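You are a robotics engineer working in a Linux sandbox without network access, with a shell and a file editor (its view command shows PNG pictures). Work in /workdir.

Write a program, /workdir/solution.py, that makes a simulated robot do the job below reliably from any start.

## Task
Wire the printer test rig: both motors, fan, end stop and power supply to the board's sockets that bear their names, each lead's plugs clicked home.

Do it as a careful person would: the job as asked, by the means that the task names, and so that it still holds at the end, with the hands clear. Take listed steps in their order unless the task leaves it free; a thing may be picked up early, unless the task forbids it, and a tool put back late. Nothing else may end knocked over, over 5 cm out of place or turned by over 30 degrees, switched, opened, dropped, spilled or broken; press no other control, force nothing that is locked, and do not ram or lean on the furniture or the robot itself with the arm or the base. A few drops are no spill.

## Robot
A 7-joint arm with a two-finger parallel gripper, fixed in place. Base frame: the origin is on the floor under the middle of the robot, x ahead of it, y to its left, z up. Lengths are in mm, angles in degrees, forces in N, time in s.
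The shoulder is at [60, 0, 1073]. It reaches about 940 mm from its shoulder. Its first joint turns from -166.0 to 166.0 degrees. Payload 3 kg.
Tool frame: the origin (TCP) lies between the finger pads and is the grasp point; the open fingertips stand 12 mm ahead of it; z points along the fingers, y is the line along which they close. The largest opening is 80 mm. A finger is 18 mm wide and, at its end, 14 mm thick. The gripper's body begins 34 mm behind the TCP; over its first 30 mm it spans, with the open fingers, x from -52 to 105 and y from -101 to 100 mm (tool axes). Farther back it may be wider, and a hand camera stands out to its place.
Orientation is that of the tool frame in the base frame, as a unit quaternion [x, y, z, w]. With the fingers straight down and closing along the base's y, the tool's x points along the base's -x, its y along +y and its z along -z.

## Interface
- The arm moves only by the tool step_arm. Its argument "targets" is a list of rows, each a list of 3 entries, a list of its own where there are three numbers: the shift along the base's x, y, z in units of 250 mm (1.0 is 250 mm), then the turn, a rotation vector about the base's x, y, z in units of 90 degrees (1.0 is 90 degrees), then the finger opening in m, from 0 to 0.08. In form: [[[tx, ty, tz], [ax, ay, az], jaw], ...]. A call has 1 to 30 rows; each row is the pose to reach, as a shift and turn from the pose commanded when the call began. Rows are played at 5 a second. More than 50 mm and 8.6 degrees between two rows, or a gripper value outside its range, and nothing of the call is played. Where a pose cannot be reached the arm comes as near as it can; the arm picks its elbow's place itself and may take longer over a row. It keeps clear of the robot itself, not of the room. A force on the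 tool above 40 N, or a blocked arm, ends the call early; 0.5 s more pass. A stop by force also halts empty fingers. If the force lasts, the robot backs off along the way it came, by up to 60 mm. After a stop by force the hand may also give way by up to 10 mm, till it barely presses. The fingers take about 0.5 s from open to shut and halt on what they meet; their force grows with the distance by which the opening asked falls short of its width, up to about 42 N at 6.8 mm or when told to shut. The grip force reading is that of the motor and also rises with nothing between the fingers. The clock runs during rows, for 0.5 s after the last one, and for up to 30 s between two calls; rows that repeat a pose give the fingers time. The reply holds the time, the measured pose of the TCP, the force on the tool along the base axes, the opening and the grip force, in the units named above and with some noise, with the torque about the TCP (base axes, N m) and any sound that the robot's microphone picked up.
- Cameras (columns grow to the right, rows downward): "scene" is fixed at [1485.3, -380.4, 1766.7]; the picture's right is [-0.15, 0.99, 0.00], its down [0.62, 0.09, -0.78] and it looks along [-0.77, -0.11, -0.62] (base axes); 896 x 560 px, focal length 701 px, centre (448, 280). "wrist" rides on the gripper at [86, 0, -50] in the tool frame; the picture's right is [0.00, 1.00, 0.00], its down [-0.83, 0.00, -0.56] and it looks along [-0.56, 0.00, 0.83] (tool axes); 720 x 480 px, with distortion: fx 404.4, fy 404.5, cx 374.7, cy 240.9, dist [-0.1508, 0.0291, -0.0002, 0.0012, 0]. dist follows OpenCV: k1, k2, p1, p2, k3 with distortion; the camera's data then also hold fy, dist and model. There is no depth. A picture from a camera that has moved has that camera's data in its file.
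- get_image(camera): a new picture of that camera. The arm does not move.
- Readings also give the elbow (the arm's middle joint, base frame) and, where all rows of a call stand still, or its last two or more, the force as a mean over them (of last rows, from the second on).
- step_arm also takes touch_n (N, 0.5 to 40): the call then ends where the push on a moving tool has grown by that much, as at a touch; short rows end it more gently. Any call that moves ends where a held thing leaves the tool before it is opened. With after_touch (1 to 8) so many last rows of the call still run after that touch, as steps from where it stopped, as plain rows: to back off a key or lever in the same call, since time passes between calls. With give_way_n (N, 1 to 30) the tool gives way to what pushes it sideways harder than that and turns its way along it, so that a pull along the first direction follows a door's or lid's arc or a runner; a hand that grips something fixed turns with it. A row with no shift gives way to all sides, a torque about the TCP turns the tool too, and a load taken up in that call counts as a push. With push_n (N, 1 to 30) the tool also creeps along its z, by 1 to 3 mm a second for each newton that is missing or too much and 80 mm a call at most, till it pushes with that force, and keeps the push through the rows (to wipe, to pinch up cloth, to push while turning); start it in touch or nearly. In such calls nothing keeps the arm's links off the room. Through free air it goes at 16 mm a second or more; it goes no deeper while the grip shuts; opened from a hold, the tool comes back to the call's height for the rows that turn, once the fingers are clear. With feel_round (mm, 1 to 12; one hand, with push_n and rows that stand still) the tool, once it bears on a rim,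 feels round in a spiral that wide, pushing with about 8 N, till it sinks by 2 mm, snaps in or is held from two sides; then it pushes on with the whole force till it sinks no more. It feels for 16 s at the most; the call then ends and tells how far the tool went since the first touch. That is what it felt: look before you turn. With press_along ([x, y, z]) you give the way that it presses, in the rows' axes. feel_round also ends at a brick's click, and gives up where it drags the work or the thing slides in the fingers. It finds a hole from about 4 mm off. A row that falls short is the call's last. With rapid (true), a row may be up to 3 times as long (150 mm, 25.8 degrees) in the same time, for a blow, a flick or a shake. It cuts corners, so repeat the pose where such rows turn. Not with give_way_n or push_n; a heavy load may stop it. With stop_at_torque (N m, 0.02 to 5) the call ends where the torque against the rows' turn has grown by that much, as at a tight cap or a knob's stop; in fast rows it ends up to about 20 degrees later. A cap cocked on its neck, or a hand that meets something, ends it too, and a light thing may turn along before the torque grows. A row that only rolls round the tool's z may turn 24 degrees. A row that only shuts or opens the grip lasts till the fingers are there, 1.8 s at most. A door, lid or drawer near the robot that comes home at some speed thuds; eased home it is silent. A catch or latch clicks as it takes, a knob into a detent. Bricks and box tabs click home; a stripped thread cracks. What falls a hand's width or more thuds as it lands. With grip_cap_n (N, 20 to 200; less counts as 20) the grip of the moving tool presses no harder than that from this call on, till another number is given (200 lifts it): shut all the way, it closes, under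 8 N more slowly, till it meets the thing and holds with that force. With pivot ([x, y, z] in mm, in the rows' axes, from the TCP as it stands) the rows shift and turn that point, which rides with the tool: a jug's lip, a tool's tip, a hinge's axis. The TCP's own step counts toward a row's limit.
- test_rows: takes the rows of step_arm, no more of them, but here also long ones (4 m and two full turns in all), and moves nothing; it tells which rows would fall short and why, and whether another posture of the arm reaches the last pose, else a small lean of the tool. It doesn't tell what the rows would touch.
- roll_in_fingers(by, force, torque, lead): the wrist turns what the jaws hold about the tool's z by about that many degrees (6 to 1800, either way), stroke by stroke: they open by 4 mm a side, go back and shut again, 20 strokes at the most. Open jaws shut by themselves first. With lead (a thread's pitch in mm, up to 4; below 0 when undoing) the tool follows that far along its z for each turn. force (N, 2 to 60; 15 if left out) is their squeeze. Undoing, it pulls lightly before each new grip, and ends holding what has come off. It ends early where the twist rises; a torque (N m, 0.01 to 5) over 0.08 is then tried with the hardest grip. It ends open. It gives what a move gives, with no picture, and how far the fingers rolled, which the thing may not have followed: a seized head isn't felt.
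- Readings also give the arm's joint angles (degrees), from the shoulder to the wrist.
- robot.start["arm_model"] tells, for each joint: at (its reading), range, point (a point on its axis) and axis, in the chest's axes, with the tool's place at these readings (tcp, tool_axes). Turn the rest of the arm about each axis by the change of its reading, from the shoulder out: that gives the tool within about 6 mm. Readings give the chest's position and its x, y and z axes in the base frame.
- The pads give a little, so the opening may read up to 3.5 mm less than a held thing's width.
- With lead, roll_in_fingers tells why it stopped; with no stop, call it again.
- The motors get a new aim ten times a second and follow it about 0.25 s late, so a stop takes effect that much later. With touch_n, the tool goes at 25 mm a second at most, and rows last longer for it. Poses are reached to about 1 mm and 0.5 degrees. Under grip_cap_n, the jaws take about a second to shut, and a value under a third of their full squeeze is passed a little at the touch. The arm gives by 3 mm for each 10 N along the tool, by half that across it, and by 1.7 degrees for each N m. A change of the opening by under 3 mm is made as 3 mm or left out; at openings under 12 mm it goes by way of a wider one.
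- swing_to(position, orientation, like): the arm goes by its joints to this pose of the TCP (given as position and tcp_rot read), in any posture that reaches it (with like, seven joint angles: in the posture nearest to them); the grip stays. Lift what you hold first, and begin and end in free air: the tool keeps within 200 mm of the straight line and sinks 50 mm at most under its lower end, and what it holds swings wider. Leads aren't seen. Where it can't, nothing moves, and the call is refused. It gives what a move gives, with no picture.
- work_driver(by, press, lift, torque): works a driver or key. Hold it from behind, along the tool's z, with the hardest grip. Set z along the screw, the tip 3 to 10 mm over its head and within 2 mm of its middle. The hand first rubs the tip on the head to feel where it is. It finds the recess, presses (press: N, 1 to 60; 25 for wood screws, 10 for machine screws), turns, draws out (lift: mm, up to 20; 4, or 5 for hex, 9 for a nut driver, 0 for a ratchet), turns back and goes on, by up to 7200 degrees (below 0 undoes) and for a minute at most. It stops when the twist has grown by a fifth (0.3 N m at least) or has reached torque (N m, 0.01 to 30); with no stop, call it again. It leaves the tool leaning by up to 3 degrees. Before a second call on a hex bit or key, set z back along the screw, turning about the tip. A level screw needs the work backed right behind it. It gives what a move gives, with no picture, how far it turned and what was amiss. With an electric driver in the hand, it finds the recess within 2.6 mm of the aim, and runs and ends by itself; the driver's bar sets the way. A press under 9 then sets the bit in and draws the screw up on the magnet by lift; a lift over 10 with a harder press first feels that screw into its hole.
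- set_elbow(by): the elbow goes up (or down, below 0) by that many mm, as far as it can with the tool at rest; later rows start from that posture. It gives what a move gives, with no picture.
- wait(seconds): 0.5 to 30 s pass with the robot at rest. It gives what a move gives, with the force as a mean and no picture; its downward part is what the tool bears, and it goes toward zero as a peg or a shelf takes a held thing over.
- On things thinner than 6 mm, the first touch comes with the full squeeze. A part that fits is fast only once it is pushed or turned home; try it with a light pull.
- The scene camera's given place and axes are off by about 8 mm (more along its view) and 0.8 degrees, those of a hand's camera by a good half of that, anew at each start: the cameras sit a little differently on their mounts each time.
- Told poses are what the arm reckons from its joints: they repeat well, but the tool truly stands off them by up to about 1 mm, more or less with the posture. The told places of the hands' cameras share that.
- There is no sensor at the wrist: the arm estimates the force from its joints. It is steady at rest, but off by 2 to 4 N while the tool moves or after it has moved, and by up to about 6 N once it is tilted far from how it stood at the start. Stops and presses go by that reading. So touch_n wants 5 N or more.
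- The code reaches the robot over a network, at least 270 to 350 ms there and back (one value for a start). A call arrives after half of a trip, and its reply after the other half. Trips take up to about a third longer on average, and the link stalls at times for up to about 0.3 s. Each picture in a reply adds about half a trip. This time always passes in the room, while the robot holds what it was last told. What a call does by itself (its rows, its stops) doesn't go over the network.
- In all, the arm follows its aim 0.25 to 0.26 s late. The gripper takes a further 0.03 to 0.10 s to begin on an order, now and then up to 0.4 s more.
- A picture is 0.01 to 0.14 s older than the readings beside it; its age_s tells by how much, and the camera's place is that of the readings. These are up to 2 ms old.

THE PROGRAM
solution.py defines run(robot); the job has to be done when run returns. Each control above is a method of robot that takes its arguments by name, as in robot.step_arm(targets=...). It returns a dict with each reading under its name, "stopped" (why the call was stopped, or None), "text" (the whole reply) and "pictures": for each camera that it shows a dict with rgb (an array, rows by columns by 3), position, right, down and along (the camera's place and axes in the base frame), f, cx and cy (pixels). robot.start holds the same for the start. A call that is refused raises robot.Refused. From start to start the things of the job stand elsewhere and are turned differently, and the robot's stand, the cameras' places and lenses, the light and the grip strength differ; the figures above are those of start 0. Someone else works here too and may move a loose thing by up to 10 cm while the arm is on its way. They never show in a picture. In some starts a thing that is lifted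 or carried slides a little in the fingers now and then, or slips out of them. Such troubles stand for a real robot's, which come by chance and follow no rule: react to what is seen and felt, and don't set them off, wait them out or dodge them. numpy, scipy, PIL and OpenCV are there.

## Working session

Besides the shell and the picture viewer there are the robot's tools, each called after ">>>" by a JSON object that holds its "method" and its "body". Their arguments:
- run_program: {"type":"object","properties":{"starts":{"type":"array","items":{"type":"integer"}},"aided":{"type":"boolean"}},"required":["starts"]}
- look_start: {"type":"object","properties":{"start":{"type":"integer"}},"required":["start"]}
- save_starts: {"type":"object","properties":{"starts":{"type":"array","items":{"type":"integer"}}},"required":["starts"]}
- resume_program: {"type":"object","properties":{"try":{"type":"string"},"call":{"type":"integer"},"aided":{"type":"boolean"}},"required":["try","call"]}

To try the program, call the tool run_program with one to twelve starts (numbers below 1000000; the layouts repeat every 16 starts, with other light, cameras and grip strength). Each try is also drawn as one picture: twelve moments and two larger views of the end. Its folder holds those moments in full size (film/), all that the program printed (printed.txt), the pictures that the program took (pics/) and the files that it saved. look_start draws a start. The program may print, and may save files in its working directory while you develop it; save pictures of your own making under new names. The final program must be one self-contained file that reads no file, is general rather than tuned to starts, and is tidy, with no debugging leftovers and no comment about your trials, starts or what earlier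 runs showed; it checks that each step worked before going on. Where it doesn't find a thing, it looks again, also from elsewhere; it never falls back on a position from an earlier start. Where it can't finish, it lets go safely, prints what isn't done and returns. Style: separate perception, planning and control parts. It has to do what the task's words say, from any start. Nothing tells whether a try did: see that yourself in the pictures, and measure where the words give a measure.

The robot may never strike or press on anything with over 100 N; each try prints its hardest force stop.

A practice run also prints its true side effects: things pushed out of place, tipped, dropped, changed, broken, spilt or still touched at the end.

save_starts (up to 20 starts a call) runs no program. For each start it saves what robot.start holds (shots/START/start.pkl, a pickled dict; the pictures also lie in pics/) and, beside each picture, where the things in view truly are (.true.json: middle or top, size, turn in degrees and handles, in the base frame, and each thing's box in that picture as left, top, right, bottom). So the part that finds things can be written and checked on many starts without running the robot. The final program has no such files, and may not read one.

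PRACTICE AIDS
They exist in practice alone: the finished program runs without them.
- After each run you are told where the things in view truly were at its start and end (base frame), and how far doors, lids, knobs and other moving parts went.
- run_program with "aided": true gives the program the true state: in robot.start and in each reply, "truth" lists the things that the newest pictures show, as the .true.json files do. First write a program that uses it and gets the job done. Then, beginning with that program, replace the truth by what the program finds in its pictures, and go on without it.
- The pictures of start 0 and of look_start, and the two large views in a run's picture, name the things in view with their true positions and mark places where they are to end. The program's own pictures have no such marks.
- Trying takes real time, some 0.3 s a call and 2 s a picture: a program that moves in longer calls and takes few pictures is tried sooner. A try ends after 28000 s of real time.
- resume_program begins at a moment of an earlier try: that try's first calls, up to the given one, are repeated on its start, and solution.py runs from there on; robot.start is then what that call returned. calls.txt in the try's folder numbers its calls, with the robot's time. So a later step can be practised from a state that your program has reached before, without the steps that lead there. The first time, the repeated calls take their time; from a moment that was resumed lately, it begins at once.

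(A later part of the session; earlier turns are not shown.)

View /workdir/v/a.png

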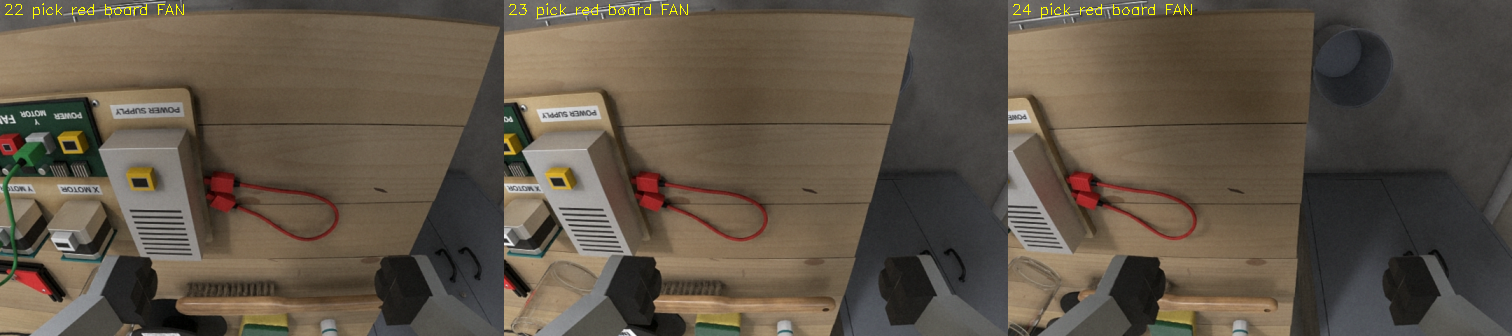

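```bash
cd /workdir && wc -l src/*.py && cat src/a_model.py && cat dev/hook.py && cat dev/mk.sh
```

```text
  194 src/a_model.py
  209 src/b1_percept.py
  232 src/b2_plugs.py
  123 src/b3_held.py
  332 src/c_plan.py
   79 src/d_ctrl.py
  470 src/e_job.py
 1639 total
"""Wire the printer test rig: five leads, each from a socket of the board to the part of that name.

The plugs lie flat and the sockets face up.  So each plug is picked from above, stood up between the
finger pads by drawing its nose along an upright face of the rig, measured in the hand and pushed home.

Lengths are in mm and angles in degrees.  Once the rig is found, everything is in the rig's frame: the
origin on the bench under the board's middle socket, x towards the motors, y along the row, z up.
"""
import itertools
import re
from collections import Counter, namedtuple

import cv2
import numpy as np
from scipy.optimize import least_squares
from scipy.spatial.transform import Rotation

# ======================================================================================================
# Geometry
# ======================================================================================================

X, Y, Z = np.eye(3)
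norm = np.linalg.norm


def turn(axis, degrees):
    return Rotation.from_rotvec(np.asarray(axis, float) * degrees, degrees=True).as_matrix()


def turn_vector(matrix):
    return Rotation.from_matrix(matrix).as_rotvec(degrees=True)


def heading(v):
    return np.degrees(np.arctan2(v[1], v[0]))


def wrap(angle, middle=0.0):
    return (angle - middle + 180) % 360 - 180 + middle


class Pose:
    """A rigid placement: turn R, then shift p."""

    def __init__(self, R=np.eye(3), p=(0, 0, 0)):
        self.R, self.p = np.asarray(R, float), np.asarray(p, float)

    @staticmethod
    def of(six):
        return Pose(turn(six[3:6], 1), six[:3])

    def __call__(self, points):
        return np.asarray(points, float) @ self.R.T + self.p

    def __matmul__(self, other):
        return Pose(self.R @ other.R, self(other.p))

    def __add__(self, shift):
        return Pose(self.R, self.p + shift)

    @property
    def inv(self):
        return Pose(self.R.T, -self.R.T @ self.p)


DOWN = np.diag([-1.0, 1.0, -1.0])


def hand_turn(yaw, lean=0.0, roll=0.0):
    """Fingers down; a positive lean tips the hand over to its camera's side."""
    return turn(Z, yaw) @ turn(Y, -lean) @ turn(X, roll) @ DOWN


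def hand_angles(R):
    yaw, pitch, roll = Rotation.from_matrix(R @ DOWN).as_euler('ZYX', degrees=True)
    return np.array([yaw, -pitch, roll])


def box(x0, x1, y0, y1, z0, z1):
    return np.array([[x0, y0, z0], [x1, y1, z1]], float)


def corners(block):
    return np.array(list(itertools.product(*block.T)))


def skin(block, step):
    """Points all over the surface of a box."""
    axes = [np.linspace(lo, hi, int(np.ceil((hi - lo) / step)) + 1) for lo, hi in block.T]
    grid = np.stack(np.meshgrid(*axes), -1).reshape(-1, 3)
    return grid[((grid == block[0]) | (grid == block[1])).any(1)]


def box_distance(points, block):
    """Signed distance of points from a box."""
    d = np.maximum(block[0] - points, points - block[1])
    return norm(np.maximum(d, 0), axis=-1) + np.minimum(d.max(-1), 0)


# ======================================================================================================
# What the things are like
# ======================================================================================================

Socket = namedtuple('Socket', 'top height mouth colour')
Lead = namedtuple('Lead', 'name colour nose board device')

SOCKETS = {
    'board X MOTOR': Socket((0, -66, 25.2), 10.6, (6, 14), 'white'),
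    'board END STOP': Socket((0, -33, 25.2), 10.6, (7, 10), 'white'),
    'board FAN': Socket((0, 0, 25.2), 10.6, (6, 7), 'red'),
    'board Y MOTOR': Socket((0, 33, 25.2), 10.6, (6, 14), 'white'),
    'board POWER': Socket((0, 66, 25.2), 10.6, (8, 12), 'yellow'),
    'END STOP': Socket((-0.8, -128, 24), 13, (7, 10), 'white'),
    'FAN': Socket((63.2, -104, 24), 15, (6, 7), 'red'),
    'Y MOTOR': Socket((83, -38, 60), 9, (6, 14), 'white'),
    'X MOTOR': Socket((83, 42, 60), 9, (6, 14), 'white'),
    'POWER SUPPLY': Socket((19.2, 133, 50), 9, (8, 12), 'yellow'),
}
# In this order no cord comes to lie over a socket that is still to be filled.
LEADS = [
    Lead('Y motor lead', 'green', (13, 5), 'board Y MOTOR', 'Y MOTOR'),
    Lead('fan lead', 'red', (6, 5), 'board FAN', 'FAN'),
    Lead('power lead', 'yellow', (11, 7), 'board POWER', 'POWER SUPPLY'),
    Lead('X motor lead', 'blue', (13, 5), 'board X MOTOR', 'X MOTOR'),
    Lead('end stop lead', 'white', (9, 6), 'board END STOP', 'END STOP'),
]
CORD_LENGTH = 240

PARTS = {
    'plate': box(-37.5, 132.5, -170, 170, 0, 9),
    'board': box(-35, 40, -85, 85, 0, 14.6),
    'heat sinks': box(22, 36, -76, 76, 0, 22),
    'switch board': box(-10, 10, -161, -110, 0, 11),
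    'switch': box(-7, 12, -161, -146, 0, 19),
    'fan': box(79, 120, -146, -105, 0, 19),
    'right motor': box(72, 117, -59, -17, 0, 51),
    'left motor': box(72, 117, 21, 63, 0, 51),
    'supply': box(-5, 123, 102, 164, 0, 41),
}
PARTS.update({name: box(s.top[0] - 8, s.top[0] + 8, s.top[1] - 9.5, s.top[1] + 9.5, 0, s.top[2])
              for name, s in SOCKETS.items()})
LABELS = [box(-27, -14, -157, -101, 0, 9.2), box(-27, -14, 102, 164, 0, 9.2), box(55, 69, -150, -117, 0, 9.2),
          box(54, 68, -67, -9, 0, 9.2), box(54, 68, 13, 71, 0, 9.2)]
BENCH = box(-2000, 2000, -2000, 2000, -100, 0)
BEHIND_RIG = [box(175, 500, -200, 420, 0, 40), box(175, 500, -25, 75, 0, 100)]

# A plug's frame: the origin in the body's front face, x across its width, z along the nose.
PLUG_BODY = box(-8, 8, -5.5, 5.5, -20, 0)
PLUG_RELIEF = box(-3, 3, -3, 3, -26, -20)
PLUG_MIDDLE = np.array([0, 0, -10.0])
NOSE_LENGTH = 7


def nose_box(lead):
    w, t = lead.nose
    return box(-w / 2, w / 2, -t / 2, t / 2, 0, NOSE_LENGTH)


def seated(socket, flip=1):
    """The pose of a plug that is home in that socket."""
    return Pose(np.array([[0, flip, 0], [flip, 0, 0], [0, 0, -1]]), SOCKETS[socket].top)


# The arm: the lengths between its joints, the angle that the forearm's offset makes, the last joint's middle.
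UPPER_ARM, FOREARM, WRIST_OFFSET, HAND_LENGTH = 326.6, 392.8, 88, 207
FOREARM_OFFSET, TWIST_MIDDLE = 12.1, -45

# The hand, in the tool frame.
PAD = box(-9, 9, 0, 14, -11, 12)
HAND_BLOCKS = [box(-19, 19, -101, 101, -100, -35), box(-52, -19, -18, 18, -88, -50),
               box(-45, 48, -45, 45, -200, -110)]
CAMERA_OUTLINE = np.array([[103, -56], [115, -76], [94, -90], [30, -103], [77, -71], [103, -56]], float)
CAMERA_AT, CAMERA_ALONG = np.array([86, 0, -50.0]), np.array([-0.56, 0, 0.83])


def stand_angle(held):
    """By how much the nose of a plug with that pose in the tool frame points off the fingers, camera-wards."""
    return np.degrees(np.arctan2(held.R[0, 2], held.R[2, 2]))


def pad_patch(held):
    """Middle and area of the patch where the pads cover a plug with that pose in the tool frame."""
    x, z = np.meshgrid(np.arange(-8.5, 9), np.arange(-10.5, 12))
    patch = np.c_[x.ravel(), np.zeros(x.size), z.ravel()]
    patch = patch[box_distance(held.inv(patch + [0, held(PLUG_MIDDLE)[1], 0]), PLUG_BODY) <= 0]
    return (patch.mean(0) if len(patch) else np.zeros(3)), len(patch)


def finger_blocks(opening):
    blocks = []
    for block in (PAD, box(-9, 9, 0, 20, -18, -11), box(-10, 10, 0, 26, -35, -18)):
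        near = block + [0, opening / 2, 0]
        blocks += [near, np.sort(near * [1, -1, 1], axis=0)]
    return blocks


# ---------------- development hook
import pickle,time,traceback
np.set_printoptions(precision=1,suppress=True,linewidth=220)
DBG={}; LOG=[]; G={}; CL=None
def _truth(col=''):
    out=[]; F=G['job'].arm.frame
    for t in G.get('truth') or []:
        if t['name'].endswith('plug') and t['name'].startswith(col):
            y=np.radians(t['yaw']); ti=np.radians(t['tilt']); a=np.array([np.sin(y)*np.sin(ti),-np.cos(y)*np.sin(ti),-np.cos(ti)])
            out.append((F.inv(np.array(t['centre'])+[0,0,.3])-F.R.T@a*.5,F.R.T@a,t))
    return out
def _now(): return f"[{G['n']}|{G['job'].arm.reply['time_s']:.0f}]"
class _R:
    def __init__(s,r): s.r=r; s.start=r.start
    def __getattr__(s,k):
        f=getattr(s.r,k)
        if k=='Refused': return f
        def g(**kw):
            try: r=f(**kw)
            except s.r.Refused as e: print('   REFUSED',k,str(e)[:200]); raise
            G['n']+=1
            if k=='get_image':
                G['truth']=r.get('truth'); j=G.get('job'); p=dict(r['pictures'][kw['camera']])
                p['rgb']=cv2.imencode('.png',p['rgb'])[1]
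                LOG.append(dict(pic=p,cam=kw['camera'],n=G['n'],step=G.get('step'),truth=G['truth'],tool=(j.arm.pose.R,j.arm.pose.p),width=j.arm.width,frame=(j.arm.frame.R,j.arm.frame.p),mount=(j.mount.R,j.mount.p),gains=j.gains,plugged=set(j.plan.plugged)))
            elif k in('step_arm','swing_to','set_elbow'):
                a=G['job'].arm; P=a.frame.inv(r['position']); st=r['stopped'] or ('SHORT' if 'out of reach' in r['text'] else None); h=r.get('heard')
                print(G['n'],G.get('step'),round(r['time_s'],1),len(kw['targets']) if k=='step_arm' else (k,np.round(kw.get('like',0))),kw.get('touch_n',''),P,hand_angles(a.frame.R.T@Rotation.from_quat(r['tcp_rot']).as_matrix()),'F',a.frame.R.T@np.array(r.get('mean force',r['ft_force'])),r['width'],r['grip_force'],np.round(r['joint angles']),'|',re.sub(r'(?m)^(time_s|position|tcp_rot|ft_force|moment|width|grip_force|joint angles|elbow|chest \w+|mean force|joints allow[^:]*):.*$','',r['text']).replace('\n',' ').strip()[:300],file=CL,flush=True)
                if st or (h and 'snap' not in str(h)) or G.get('push') and 'mean force' in r:
                    print(f"     [{G['n']}]",P,'F',a.frame.R.T@np.array(r.get('mean force',r['ft_force'])),'w',r['width'],r['grip_force'],(st or '')[:70],h or '')
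            return r
        return g
def _wrap(cls,name,after=None):
    f=getattr(cls,name) if cls else globals()[name]
    def g(*a,**k):
        old=G.get('step')
        if cls is Job and name!='measure':
            G['step']=name+' '+a[0].lead.colour+' '+' '.join(x for x in a[1:] if isinstance(x,str)); print(_now(),G['step'])
        try: r=f(*a,**k)
        finally: G['step']=old
        if after: after(r,*a,**k)
        return r
    if cls: setattr(cls,name,g)
    else: globals()[name]=g
def _P(p): return (p.R,p.p)
def _plugs(r,views,lead,*a):
    LOG[-1].setdefault('plugs',[]).extend((lead.colour,_P(s.pose),s.score) for s in r)
    for s in r:
        m=s.pose(PLUG_MIDDLE); t=min(_truth(lead.colour),key=lambda t:norm(t[0]-m),default=None)
        print(f"   #{len(LOG)-1} plug",m,'dir',round(heading(s.pose.R[:,2])),'dip',round(-np.degrees(np.arcsin(s.pose.R[2,2]))),'roll',round(np.degrees(np.arctan2(abs(s.pose.R[2,0]),abs(s.pose.R[2,1])))),f'sc {s.score:.2f}',*(('err',m-t[0],round(np.degrees(np.arccos(min(1,t[1]@s.pose.R[:,2]))))) if t else ()))
    if not r: print(f"   #{len(LOG)-1} none; truth",[t[0] for t in _truth(lead.colour)])
def _beta(tool,t,held):
    out=[]
    for a in (t[1],t[1]*[-1,-1,1]):
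        a=tool.R.T@a; a=a*np.sign(a@[.7,0,.7]); out.append(round(np.degrees(np.arctan2(a[0],a[2]))))
    return out
def _held(r,view,lead,exp,width,doubt): G['fits'].append((exp,r))
def _grasp(g,pl,plug,others,*a):
    print('   grasp',*((hand_angles(g.pose.R),g.pose.p,'open',round(g.opening),'w',g.width,'cost',round(g.cost,1),'others',len(others)) if g else (None,)))
def _walls(r,*a):
    if (G.get('step') or '').startswith('stand'): print('   wall',r and (r.wall.point.round().tolist(),round(hand_angles(r.turns[0])[1]),round(r.depths[0],1),r.last)); G['sw']=[]
_sa=Swing.step_at
def _sa2(s,p):
    k=_sa(s,p); a=G['job'].arm; G.setdefault('sw',[]).append(f"{k}/{p.p[1]-a.aim.p[1]:.0f}/{a.force[1]:.0f}"); return k
Swing.step_at=_sa2
_me=Job.measure
def _me2(j,*a):
    if G.get('sw'): print('   swing',*G.pop('sw'))
    G['fits']=[]; v=_me(j,*a); m=j.held(PLUG_MIDDLE); LOG[-1]['tool']=_P(v.tool); ex,sc,d=G['fits'][0][0],[f[1].score for f in G['fits'] if f[1].pose is j.held][0],a[0]
    LOG[-1]['held']=(j.lead.colour,_P(ex),_P(j.held),d,sc); t=min(_truth(j.lead.colour),key=lambda t:norm(t[0]-v.tool.p),default=None)
    print(f"   #{len(LOG)-1} held",m[::2],round(stand_angle(j.held)),'sc',*[f'{f[1].score:.2f}'+(f'@{stand_angle(f[1].pose):.0f}' if len(G['fits'])>1 else '') for f in G['fits']],f'w {j.arm.width:.0f} exp',ex(PLUG_MIDDLE)[::2],round(stand_angle(ex)),*(('true',v.tool.inv(t[0])[::2],_beta(v.tool,t,j.held)) if t else ()))
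    return v
Job.measure=_me2
_tr=Job.travel
def _tr2(j,*a,**k):
    _tr(j,*a,**k)
    if k.get('rest')==5 and HANG:
        v=j.view(); print(f"   #{len(LOG)-1} hanging",[t[0]-j.arm.pose.p for t in _truth(j.lead.colour) if norm(t[0]-j.arm.pose.p)>30],hand_angles(j.arm.pose.R))
_wrap(None,'find_hanging',lambda r,v,l,e: print(f'   #{len(LOG)-1} hanging',r-e))
_cp=Arm.change_posture
def _cp2(a,j): o=np.round(a.reply['joint angles']); _cp(a,j); print('   posture',o,'->',np.round(a.reply['joint angles']))
Arm.change_posture=_cp2
_init=Job.__init__
def _i(s,r): G['job']=s; _init(s,r)
Job.__init__=_i
for _n in ('pick','stand_up','insert','put_down','unplug','check','shed'):
    if hasattr(Job,_n): _wrap(Job,_n)
_wrap(Job,'find_rig',lambda r,j:print('   rig',j.arm.frame.p,round(heading(j.arm.frame.R[:,0]),2),'mount',j.mount.p,np.round(turn_vector(j.mount.R),2).tolist(),np.round(j.gains,2).tolist()))
_wrap(None,'socket_state',lambda r,v,l,s: r=='filled' or print('   state',s,r)); _wrap(None,'find_plugs',_plugs); _wrap(None,'find_held',_held); _wrap(Planner,'grasp',_grasp); _wrap(Planner,'swing',_walls)
def _take(r,j,*a): print('   took w',j.arm.width,'f',j.arm.reply['grip_force'],'off',j.arm.pose.p-a[0].p)
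_wrap(None,'find_mouth',lambda r,v,n,*a: print('   mouth',None if r is None else r-SOCKETS[n].top) if (G.get('step') or '').startswith('insert') else None)
_fm=Job.feel_mouth; _sd=Job.set_down; _pu=Job.push
def _sd2(j,h): _sd(j,h); G.setdefault('zs',[]).append(round(float(j.arm.pose.p[2]-h.p[2]),1))
def _fm2(j,h):
    G['zs']=[]; r=_fm(j,h); print('   probes',G['zs'],'->',None if r is None else r.p[:2]-h.p[:2],'hand',hand_angles(h.R)); return r
def _pu2(j,h):
    G['push']=0; G['zs']=[]; out=[]; n=j.arm.note
    def n2(r): x=n(r); out.append(f"{(j.arm.pose@j.held)(Z*7)[2]-(h@j.held)(Z*7)[2]:.1f}/{j.arm.force[2]:.0f}"); return x
    j.arm.note=n2
    try: r=_pu(j,h)
    finally: del j.arm.note
    print('   push',*out,r,'grip',j.arm.reply['grip_force']); return r
Job.feel_mouth=_fm2; Job.set_down=_sd2; Job.push=_pu2
_t=Job.take
def _t2(j,*a):
    try: _t(j,*a)
    finally: _take(0,j,*a)
Job.take=_t2
_lg=Job.let_go
class Enough(Exception): pass
def _lg2(j):
    G['setbacks']=G.get('setbacks',0)+1
    if G['setbacks']>MAXSET: raise Enough()
    _lg(j)
Job.let_go=_lg2; MAXSET=6
_run=run
def run(robot):
    global CL
    G['n']=0; t=time.process_time(); CL=open('calls.log','w')
    try: _run(_R(robot))
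    except Exception: traceback.print_exc(limit=-2)
    finally:
        _R(robot).get_image(camera='scene')
        pickle.dump(LOG,open('log.pkl','wb')); print('cpu',round(time.process_time()-t),'\n'+'.'*DOTS)
DOTS=4000
def resumed(robot,run,idx,colour):
    robot.start.setdefault('pictures',{})['wrist']=robot.r.get_image(camera='wrist')['pictures']['wrist']
    if 'arm_model' not in robot.start: robot.start['arm_model']=pickle.load(open('/workdir/shots/1/start.pkl','rb'))['arm_model']
    job=Job(robot); e=pickle.load(open(f'/workdir/runs/{run}/log.pkl','rb'))[idx]
    job.work_in(Pose(*e['frame'])); job.mount=Pose(*e['mount']); job.gains=e['gains']; job.plan.plugged=set(e['plugged'])
    job.lead=next(l for l in LEADS if l.colour==colour)
    if 'held' in e: job.held=Pose(*e['held'][2]); job.arm.jaw=0
    return job
#!/bin/bash
cd /workdir; if [ "$1" = final ]; then cat src/*.py > solution.py; else cat src/*.py dev/hook.py $1 > solution.py; fi; python3 -c "exec(open('solution.py').read())" && wc -l solution.py
```

```bash
cd /workdir && cat src/e_job.py
```

```text
class Setback(Exception):
    """A step didn't work; the job may go on with another try."""


class OutOfReach(Setback):
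    """A plug can't be had where it lies."""


SEARCH = [(40, 300, 0), (40, -330, 0), (40, 0, 20), (40, -480, 0), (40, 450, 0), (140, 260, 0), (140, -300, 0)]
ABOVE_CORDS = 200                               # the fingertips pass over the wired leads from this height on
HANGING = np.array([33, 0, -205.0])             # where a lead's other plug hangs from a level hand with no yaw
DRAG = 10                                       # how far the cord draws that plug back as it is set down
TRIES = 14
GRIP = 32                                       # N: holds a plug against its socket's catch, yet lets it swivel
# Where the nose feels for a socket's mouth, off the aim: the camera is least sure along its line of sight.
PROBES = [(0, 0), (2, 0), (-2, 0), (4, 0), (-4, 0), (1, 1.6), (1, -1.6), (-1.5, 1.6), (-1.5, -1.6), (6, 0), (-6, 0)]
# The push (N) and the plug's tilt, try by try: the catch only takes a plug that is straight to a few degrees.
PUSHES = [(16, 0), (16, 4), (16, -4), (17, 8), (17, -8), (20, 0), (20, 5), (20, -5), (20, 12), (20, -12)]


class Job:
    def __init__(self, robot):
        self.arm = Arm(robot)
        self.shoulder = np.add(robot.start['chest position'], robot.start['arm_model']['point'][1])
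        self.plan = Planner(self.shoulder)
        self.tool_from_camera = camera_pose(robot.start['pictures']['wrist']).inv @ self.arm.pose
        self.mount, self.gains = Pose(), np.ones(3)
        self.lead = LEADS[0]                    # the lead that is being wired
        self.held = None                        # the pose of its plug in the tool frame
        self.places = {}                        # where a lead's loose plug was last seen or put
        self.search = list(SEARCH)              # where else to look, the last place that had a lead first
        self.layings = Counter()                # how often a lead's second plug has been set down to wait
        self.missed = []                        # the grasps that have failed
        self.pops = 0                           # the plugs that were heard coming out and are accounted for

    @property
    def tether(self):
        return self.plan.tether(self.lead)

    def points(self, opening=0.0):
        """The hand and the plug in it."""
        hand = hand_points(max(self.arm.width, opening))
        return hand if self.held is None else np.concatenate([hand, self.held(plug_points(self.lead))])

    # ---- moving

    def go(self, *waypoints, mm=45.0, **options):
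        poses, last = [], self.arm.aim
        for pose in waypoints:
            if norm(pose.p - last.p) + norm(pose.R - last.R) > 0.01:
                poses += self.plan.between(last, pose, mm)
            last = pose
        return self.arm.follow(poses, **options)

    def move(self, *waypoints, **options):
        if not self.go(*waypoints, **options):
            raise Setback(self.arm.hitch)

    def travel(self, goal, least=0.0, via=(), **options):
        """Goes there over whatever stands between, or by the waypoints given; no lower than least on the way."""
        start, plan = self.arm.aim, self.plan
        points = self.points(options.get('jaw', 0))
        if not via and norm(goal.p - start.p) + norm(turn_vector(goal.R @ start.R.T)) < 50:
            self.move(*plan.way(start, goal, points, least), **options)
        else:
            way = [*via, goal] if via else plan.way(plan.level(start), plan.level(goal), points, least)
            self.move(*map(plan.level, [start, *way]), goal, **options)

    def carry(self, goal):
        """Takes the held plug there; a cord that is fast is drawn out first, lest its slack catch on the turning hand."""
        start, tether, via = self.arm.aim, self.tether, []
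        if tether is not None and (norm((goal.p - start.p)[:2]) > 50 or abs(winding(goal, tether) - winding(start, tether)) > 30):
            yaw = hand_angles(goal.R)[0]
            self.move(self.plan.eased(start + Z * max(0, 125 - start.p[2])), mm=30)
            via = [Pose(hand_turn(yaw), tether + turn(Z, yaw) @ [-50, 0, 145]), goal + Z * max(0, 125 - goal.p[2])]
        self.travel(goal, via=via, mm=30)

    def carry_hanging(self, goal, spot):
        """Lifts the whole lead by the held plug, sets its other plug down at the spot and goes on to the goal."""
        start, hanging = self.arm.aim, turn(Z, hand_angles(goal.R)[0]) @ HANGING
        low = Pose(goal.R, spot - hanging + Y * np.sign(spot[1]) * DRAG)
        crossing = self.plan.plugged and start.p[1] * low.p[1] < 0
        up, over = (Pose(pose.R, [*pose.p[:2], (ABOVE_CORDS - 20 if crossing else 100) - HANGING[2]]) for pose in (start, low))
        self.travel(self.plan.level(over), via=[up], mm=35, rest=5)
        low = low + (over.p + hanging - find_hanging(self.view(), self.lead, over.p + hanging))
        way = goal.p - low.p
        arc = [low + way * [np.sin(a), np.sin(a), 1 - np.cos(a)] for a in np.linspace(0, np.pi / 2, 14, endpoint=False)]
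        self.travel(goal, via=[Pose(low.R, [*low.p[:2], low.p[2] + 50]), *arc], mm=25)
        self.places[self.lead] = spot

    def shed(self):
        """Wipes off on to the bench a lead that may have caught on the back of the hand."""
        arm, plan = self.arm, self.plan
        spot = np.array([10, np.copysign(320, arm.aim.p[1]), 40])
        tipped = plan.eased(Pose(hand_turn(90, -55), spot))
        self.travel(plan.level(Pose(tipped.R, spot + Z * 40)), ABOVE_CORDS + 60, jaw=30)
        self.go(tipped, tipped + Y * -70, mm=20, touch_n=15)
        self.go(plan.eased(arm.aim + Z * 120), mm=30)

    def unwind(self):
        """The shoulder winds up over many moves; this sets it straight again, high above the rig."""
        arm, plan = self.arm, self.plan
        high = plan.level(Pose(DOWN, [-40, np.clip(arm.aim.p[1], -200, 200), 330]))
        joints, bearing = arm.reply['joint angles'], plan.posture(arm.aim).azimuth + heading(arm.frame.R[:, 0])
        if abs(joints[0] - bearing) > 65 or abs(joints[2]) > 75:
            self.travel(high, ABOVE_CORDS)
            arm.change_posture(plan.plain_joints(high) + np.eye(7)[0] * heading(arm.frame.R[:, 0]))

    # ---- looking

    def view(self):
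        arm = self.arm
        view = View(arm.picture(), arm.frame, self.mount, self.gains)
        view.add_hand(arm.frame.inv @ view.told @ self.tool_from_camera, arm.width)
        return view

    def look(self, target, distance=260, yaw=0):
        """Three views of a place, side by side."""
        self.unwind()
        middle = self.plan.view(target, distance, yaw)
        side = middle.R[:, 1] * 75 * (np.sign(middle.R[:, 1] @ (self.arm.aim.p - middle.p)) or 1)
        poses = [self.plan.eased(pose) for pose in (middle + side, middle, middle + -side)]
        self.travel(poses[0], ABOVE_CORDS, jaw=80)
        views = [self.view()]
        for pose in poses[1:]:
            self.go(pose)
            views.append(self.view())
        return views

    def work_in(self, frame):
        self.arm.work_in(frame)
        self.plan.shoulder = frame.inv(self.shoulder)

    def find_rig(self):
        arm = self.arm
        lookouts = [Pose(hand_turn(yaw), turn(Z, yaw) @ [reach, 0, BENCH_HEIGHT + 370])
                    for reach in (520, 420) for yaw in (0, -35, 35, -70, 70)]
        for lookout in [None] + lookouts:
            if lookout:
                self.go(lookout)
            guess = spot_rig(View(arm.picture() if lookout else arm.robot.start['pictures']['wrist']))
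            if guess is None:
                continue
            self.work_in(rig_pose(*guess))
            pictures = []
            for yaw, lean, y in ((-55, 0, -20), (0, -22, 0), (55, 0, 20), (0, 15, 50), (0, 15, -50)):
                self.go(self.plan.view((35, y, 30), 270, yaw, lean), jaw=80, rest=1)
                pictures.append(arm.picture())
            survey = survey_rig(pictures, guess)
            if survey:
                frame, self.mount, self.gains = survey
                self.work_in(frame)
                return
            self.work_in(Pose())
        raise Setback('the rig was not found')

    def find_loose(self):
        """The views that show loose plugs of the lead, and those plugs."""
        tether = self.tether
        known = [self.places[self.lead]] if self.lead in self.places else []
        around = self.search if tether is None else [tether * [1, 1, 0] + [30, y, 0] for y in (0, 130, -130)]
        for place in known + around:
            if tether is not None and norm((place - tether)[:2]) > CORD_LENGTH:
                continue
            views = self.look(place)
            plugs = find_plugs(views, self.lead, self.plan.plugged)
            if plugs:
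                self.search.sort(key=lambda other: other is not place)
                self.places[self.lead] = plugs[0].pose(PLUG_MIDDLE)
                return views, [sighting.pose for sighting in plugs]
        raise OutOfReach('no loose plug was found')

    def measure(self, doubt, *others):
        """Looks how the plug sits between the pads: as expected, as one of the others or, failing that, anyhow."""
        arm = self.arm
        if not arm.grips:
            raise Setback('the plug is not in the hand')
        view = self.view()
        seen = find_held(view, self.lead, self.held, arm.width, doubt)
        rivals = [find_held(view, self.lead, other, arm.width, doubt) for other in others]
        if stand_angle(self.held) < 45 and max(sighting.score for sighting in [seen] + rivals) < 0.48:
            guesses = [slipped(self.held, 0, 0, 0, angle - stand_angle(self.held)) for angle in (10, 50, 90)]
            rivals += [find_held(view, self.lead, guess, arm.width, (4, 16)) for guess in guesses]
        self.held = max([seen] + [rival for rival in rivals if rival.score > seen.score + 0.12], key=lambda s: s.score).pose
        return view

    # ---- taking and leaving a plug

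    def pick(self, socket):
        """Picks a loose plug of the lead for that socket."""
        plan, lead = self.plan, self.lead
        views, plugs = self.find_loose()
        options = [(plan.grasp(plug, leads_near(views, plug), socket, self.missed), plug) for plug in plugs]
        options = [(grasp.cost + abs(plug.p[1]) / 40, grasp, plug) for grasp, plug in options
                   if grasp and (self.tether is None or grasp.cost < HOPELESS)]
        if not options:
            raise OutOfReach('no plug can be gripped where it lies')
        _, grasp, plug = min(options, key=lambda option: option[0])
        self.travel(grasp.pose + grasp.approach * -APPROACH, self.arm.aim.p[2], jaw=50)
        seen = refine_plug(views + [self.view()], lead, plug)
        if seen.score < 0.5:
            raise Setback('the plug has moved')
        grasp = plan.grasp_with(seen.pose, grasp.pose.R, grasp.width, grasp.opening) or grasp
        self.move(grasp.pose + grasp.approach * -20, mm=15, jaw=grasp.opening)
        self.missed.append(grasp.pose)
        self.take(grasp.pose, grasp.width, grasp.held)
        self.move(self.arm.aim + Z * 30, mm=15)
        self.measure((2, 4))
        self.missed.clear()

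    def take(self, pose, width, held):
        """Feels its way to the pose and shuts the fingers on a plug of that width."""
        arm = self.arm
        if not self.go(pose, mm=5, touch_n=8) and norm(arm.pose.p - pose.p) > 4.5:
            raise Setback('something is in the way of the fingers')
        arm.follow([], jaw=0, rest=1, grip_cap_n=GRIP)
        if not arm.grips or abs(arm.width - width + 0.5) > 1.5:
            raise Setback('the fingers did not close squarely on the plug')
        self.held = arm.pose.inv @ pose @ held

    def release(self, spare=4.5):
        """Lets go and draws the hand out along its fingers and up."""
        arm = self.arm
        arm.follow([Pose(arm.aim.R, arm.pose.p)])
        arm.follow([], jaw=max(arm.width, 11) + spare, rest=1)
        self.held = None
        if arm.aim.p[2] < ABOVE_CORDS:
            self.go(arm.aim + arm.aim.R[:, 2] * -25, mm=12)
            self.go(self.plan.eased(arm.aim + Z * 90), mm=30)

    def grip_seated(self, socket):
        """Takes hold of the plug in that socket."""
        self.plan.plugged.discard(socket)
        held = upright(self.plan.plug_angle(socket))
        homes = self.plan.insertions(held, socket)
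        self.plan.plugged.add(socket)
        if not homes:
            raise Setback('the plug can not be reached in its socket')
        self.travel(homes[0] + homes[0].R[:, 2] * -35, ABOVE_CORDS, jaw=23)
        self.take(homes[0], 16, held)

    def unplug(self, socket):
        self.grip_seated(socket)
        pops = self.arm.sounds['pop']
        self.plan.plugged.discard(socket)
        self.move(self.arm.aim + Z * 25, mm=5)
        self.pops += min(1, self.arm.sounds['pop'] - pops)
        self.measure((1.5, 6))

    def put_down(self):
        """Lays the held plug down on a free, level place."""
        arm, lead, cord = self.arm, self.lead, self.tether
        if cord is None:
            y = self.places.get(lead, arm.aim.p)[1]
            spot = np.array([10, np.copysign(max(abs(y), 240), y), 0])
            cord = spot + [130, np.copysign(50, y), 0]
        else:
            spot = np.array(PARKING[lead.board if lead.board in self.plan.plugged else lead.device][0], float)
        pose = self.plan.lay_down(self.points(24), self.held, spot, cord)
        if self.tether is None and abs(arm.aim.p[1]) < 180:
            self.carry_hanging(pose + Z * 30, cord)
        self.carry(pose + Z * 30)
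        self.go(pose, mm=5, touch_n=8)
        self.places[lead] = spot
        self.release(16)

    def let_go(self):
        """Frees the hand after a setback."""
        arm = self.arm
        if arm.grips and self.held is not None:
            try:
                self.move(arm.aim + Z * 15, mm=8)
                self.put_down()
                return
            except Setback as setback:
                print(f'{self.lead.name}: while putting it down, {setback}')
        self.release(8)

    # ---- standing a plug up and plugging it in

    def stand_up(self, socket):
        """Turns the plug between the pads till it points nearly along the fingers."""
        arm = self.arm
        flatter = slipped(self.held, 0, 0, 0, np.clip(90 - stand_angle(self.held), -12, 0))
        swing = self.plan.swing(self.lead, self.held, socket, arm.aim.p) or self.plan.swing(self.lead, flatter, socket, arm.aim.p)
        if not swing:
            raise Setback('the plug can not be stood up as it is held')
        start = swing.pose(0) + Y * 3
        if self.tether is None and norm((start.p - arm.aim.p)[:2]) > 220:
            self.carry_hanging(start + Z * 20, np.array([30, np.sign(start.p[1]) * 250, 0]))
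        self.carry(start + Z * 20)
        if not self.go(start, mm=5, touch_n=8) and norm(arm.pose.p - start.p) > 2:
            raise Setback('something is in the way of the plug')
        step, give = 0, 3.0
        for _ in range(swing.last // 2 + 5):
            self.move(swing.pose(step, 3) + Y * -give, mm=4, rest=1)
            step, give = max(step, swing.step_at(arm.pose)), max(0.0, arm.pose.p[1] - arm.aim.p[1])
            if step == swing.last or give > 15:
                break
        clear = Pose(arm.aim.R, arm.pose.p) + Y * 5
        self.move(clear, clear + Z * 20, mm=10)
        before, self.held = self.held, swing.plugs[step]
        self.measure((1.5, 6), before)

    def home(self, socket):
        """The hand's pose with the held plug home in the socket."""
        homes = self.plan.insertions(self.held, socket, self.tether)
        if not homes:
            raise Setback('the plug can not go in as it is held')
        return homes[0]

    def insert(self, socket, sweep=0):
        """Takes the held plug to the socket and pushes it in; tells whether it clicked home."""
        arm = self.arm
        self.carry(self.home(socket) + Z * 20)
        if sweep:
            self.sweep(self.home(socket), X * sweep)
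        mouth = find_mouth(self.measure((1, 4)), socket, Pose(), 3)
        home = self.home(socket)
        sideways = home.R[:, 1]
        if mouth is not None:
            home = home + sideways * (sideways @ (mouth - SOCKETS[socket].top))
        home = self.feel_mouth(home)
        if home and self.push(home):
            self.plan.plugged.add(socket)
            self.release()
            return True
        self.move(Pose(arm.aim.R, arm.pose.p) + Z * 20, mm=5)
        self.measure((2.5, 10))
        return False

    def sweep(self, home, way):
        """Draws the nose that way close over the socket, which pushes off a cord that lies there."""
        poses = [home + way * along + Z * up for along, up in ((-22, 30), (-22, 9.5), (22, 9.5), (0, 9.5), (0, 20))]
        if min(self.plan.clearance(pose(self.points())) for pose in poses) > 0.5 and max(map(self.plan.strain, poses)) < 1:
            self.move(*poses, mm=6)

    def feel_mouth(self, home):
        """Sets the nose down lightly here and there; gives the home pose over the place where it sinks in."""
        arm = self.arm
        shifts = np.array(PROBES) @ [np.cross(home.R[:, 1], Z), home.R[:, 1]]
        heights = []
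        for shift in shifts:
            self.set_down(home + shift)
            heights.append(arm.pose.p[2])
            if heights[-1] < home.p[2] + 3.6:
                return None
            sunk = np.array(heights) < min(max(heights) - 0.6, min(heights) + 0.6)
            if len(heights) > 2 and sunk.any():
                return home + shifts[:len(sunk)][sunk].mean(0)
        return None

    def set_down(self, home):
        """Brings the nose down on the socket, too lightly for the plug to slip."""
        clear = home + Z * 9.5
        self.move(Pose(home.R, [*self.arm.aim.p[:2], clear.p[2]]), clear, home + Z * 3, mm=3.3, rest=2)

    def push(self, home):
        """Pushes the held plug against the catch and rocks it about its tip; tells whether it clicked home."""
        arm = self.arm
        snaps = arm.sounds['snap']
        self.set_down(home)
        tip = (arm.aim @ self.held)(Z * NOSE_LENGTH)
        sink = 0.0
        for force, tilt in PUSHES[:1] + PUSHES:
            sink += np.clip((force - arm.force[2]) / 3.8, -1, 3)
            R = turn(home.R[:, 1], tilt)
            self.go(Pose(R, tip - R @ tip) @ (home + Z * 3) + Z * -sink, mm=1.5, rest=2)
            if arm.sounds['snap'] > snaps:
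                return True
            if arm.hitch or (arm.pose @ self.held)(Z * NOSE_LENGTH)[2] < tip[2] - 3.5:
                break
        return False

    # ---- the whole job

    def open_ends(self, lead):
        return [name for name in (lead.board, lead.device) if name not in self.plan.plugged]

    def connect(self, anew):
        """Brings one more plug of the lead home; or, to lay the lead anew, takes out the one that is in."""
        lead, plan = self.lead, self.plan
        if anew:
            self.unplug(lead.board if lead.board in plan.plugged else lead.device)
        if self.tether is None:
            layings = plan.layings(lead)
            socket, parking = layings[self.layings[lead] % len(layings)]
        else:
            socket, parking = self.open_ends(lead)[0], None
        if not anew:
            self.pick(socket)
        for sweep in (0, 1, -1):
            for _ in range(3):
                if stand_angle(self.held) > plan.plug_angle(socket) + READY:
                    self.stand_up(socket)
            if parking is not None:
                self.carry_hanging(self.home(socket) + Z * 20, parking)
                self.layings[lead] += 1
                parking = None
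            if self.insert(socket, sweep):
                return
        raise Setback('the plug did not click home')

    def wire(self, lead):
        """Goes on till both plugs are home; where the second one fails and fails, the lead is laid anew."""
        self.lead, failures = lead, 0
        for _ in range(TRIES):
            if not self.open_ends(lead):
                return
            try:
                self.connect(self.tether is not None and failures >= 3)
                failures = 0
            except Setback as setback:
                print(f'{lead.name}: {setback}')
                failures = 0 if self.tether is None else failures + (3 if isinstance(setback, OutOfReach) else 1)
                self.let_go()
            if self.arm.sounds['pop'] > self.pops or failures > 3:
                self.check()

    def feels_plug(self, socket):
        """Whether the fingers find a plug in that socket; None where they can't get to it."""
        try:
            self.grip_seated(socket)
            found = True
        except Setback:
            found = False if self.arm.width < 9 else None
        self.release()
        return found

    def check(self):
        """Looks which plugs are still in their sockets, and feels for those that are in doubt."""
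        popped = self.arm.sounds['pop'] > self.pops
        if popped:
            self.shed()
        self.pops = self.arm.sounds['pop']
        views = self.look((35, 0, 30), 290)
        for lead in LEADS:
            for socket in sorted({lead.board, lead.device} & self.plan.plugged):
                state = socket_state(views, lead, socket)
                if (state == 'empty' and not self.feels_plug(socket)) or (state == 'hidden' and popped and self.feels_plug(socket) is False):
                    print(f'{lead.name}: it has come out of {socket}')
                    self.plan.plugged.discard(socket)

    def wire_all(self):
        self.find_rig()
        for _ in range(4):
            try:
                for lead in LEADS:
                    self.wire(lead)
                self.check()
            except Setback as setback:
                print(f'The check was cut short: {setback}')
                self.let_go()
                continue
            if len(self.plan.plugged) == len(SOCKETS):
                break
        self.go(self.plan.level(Pose(self.arm.aim.R, [*self.arm.aim.p[:2], ABOVE_CORDS + 60])))


def run(robot):
    job = Job(robot)
    try:
        job.wire_all()
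    except (Setback, robot.Refused) as trouble:
        print(f'Stopped: {trouble}')
        job.let_go()
    undone = [f'{lead.name} at {socket}' for lead in LEADS for socket in job.open_ends(lead)]
    print('Not done: ' + ', '.join(undone) if undone else 'All ten plugs have clicked home.')
```

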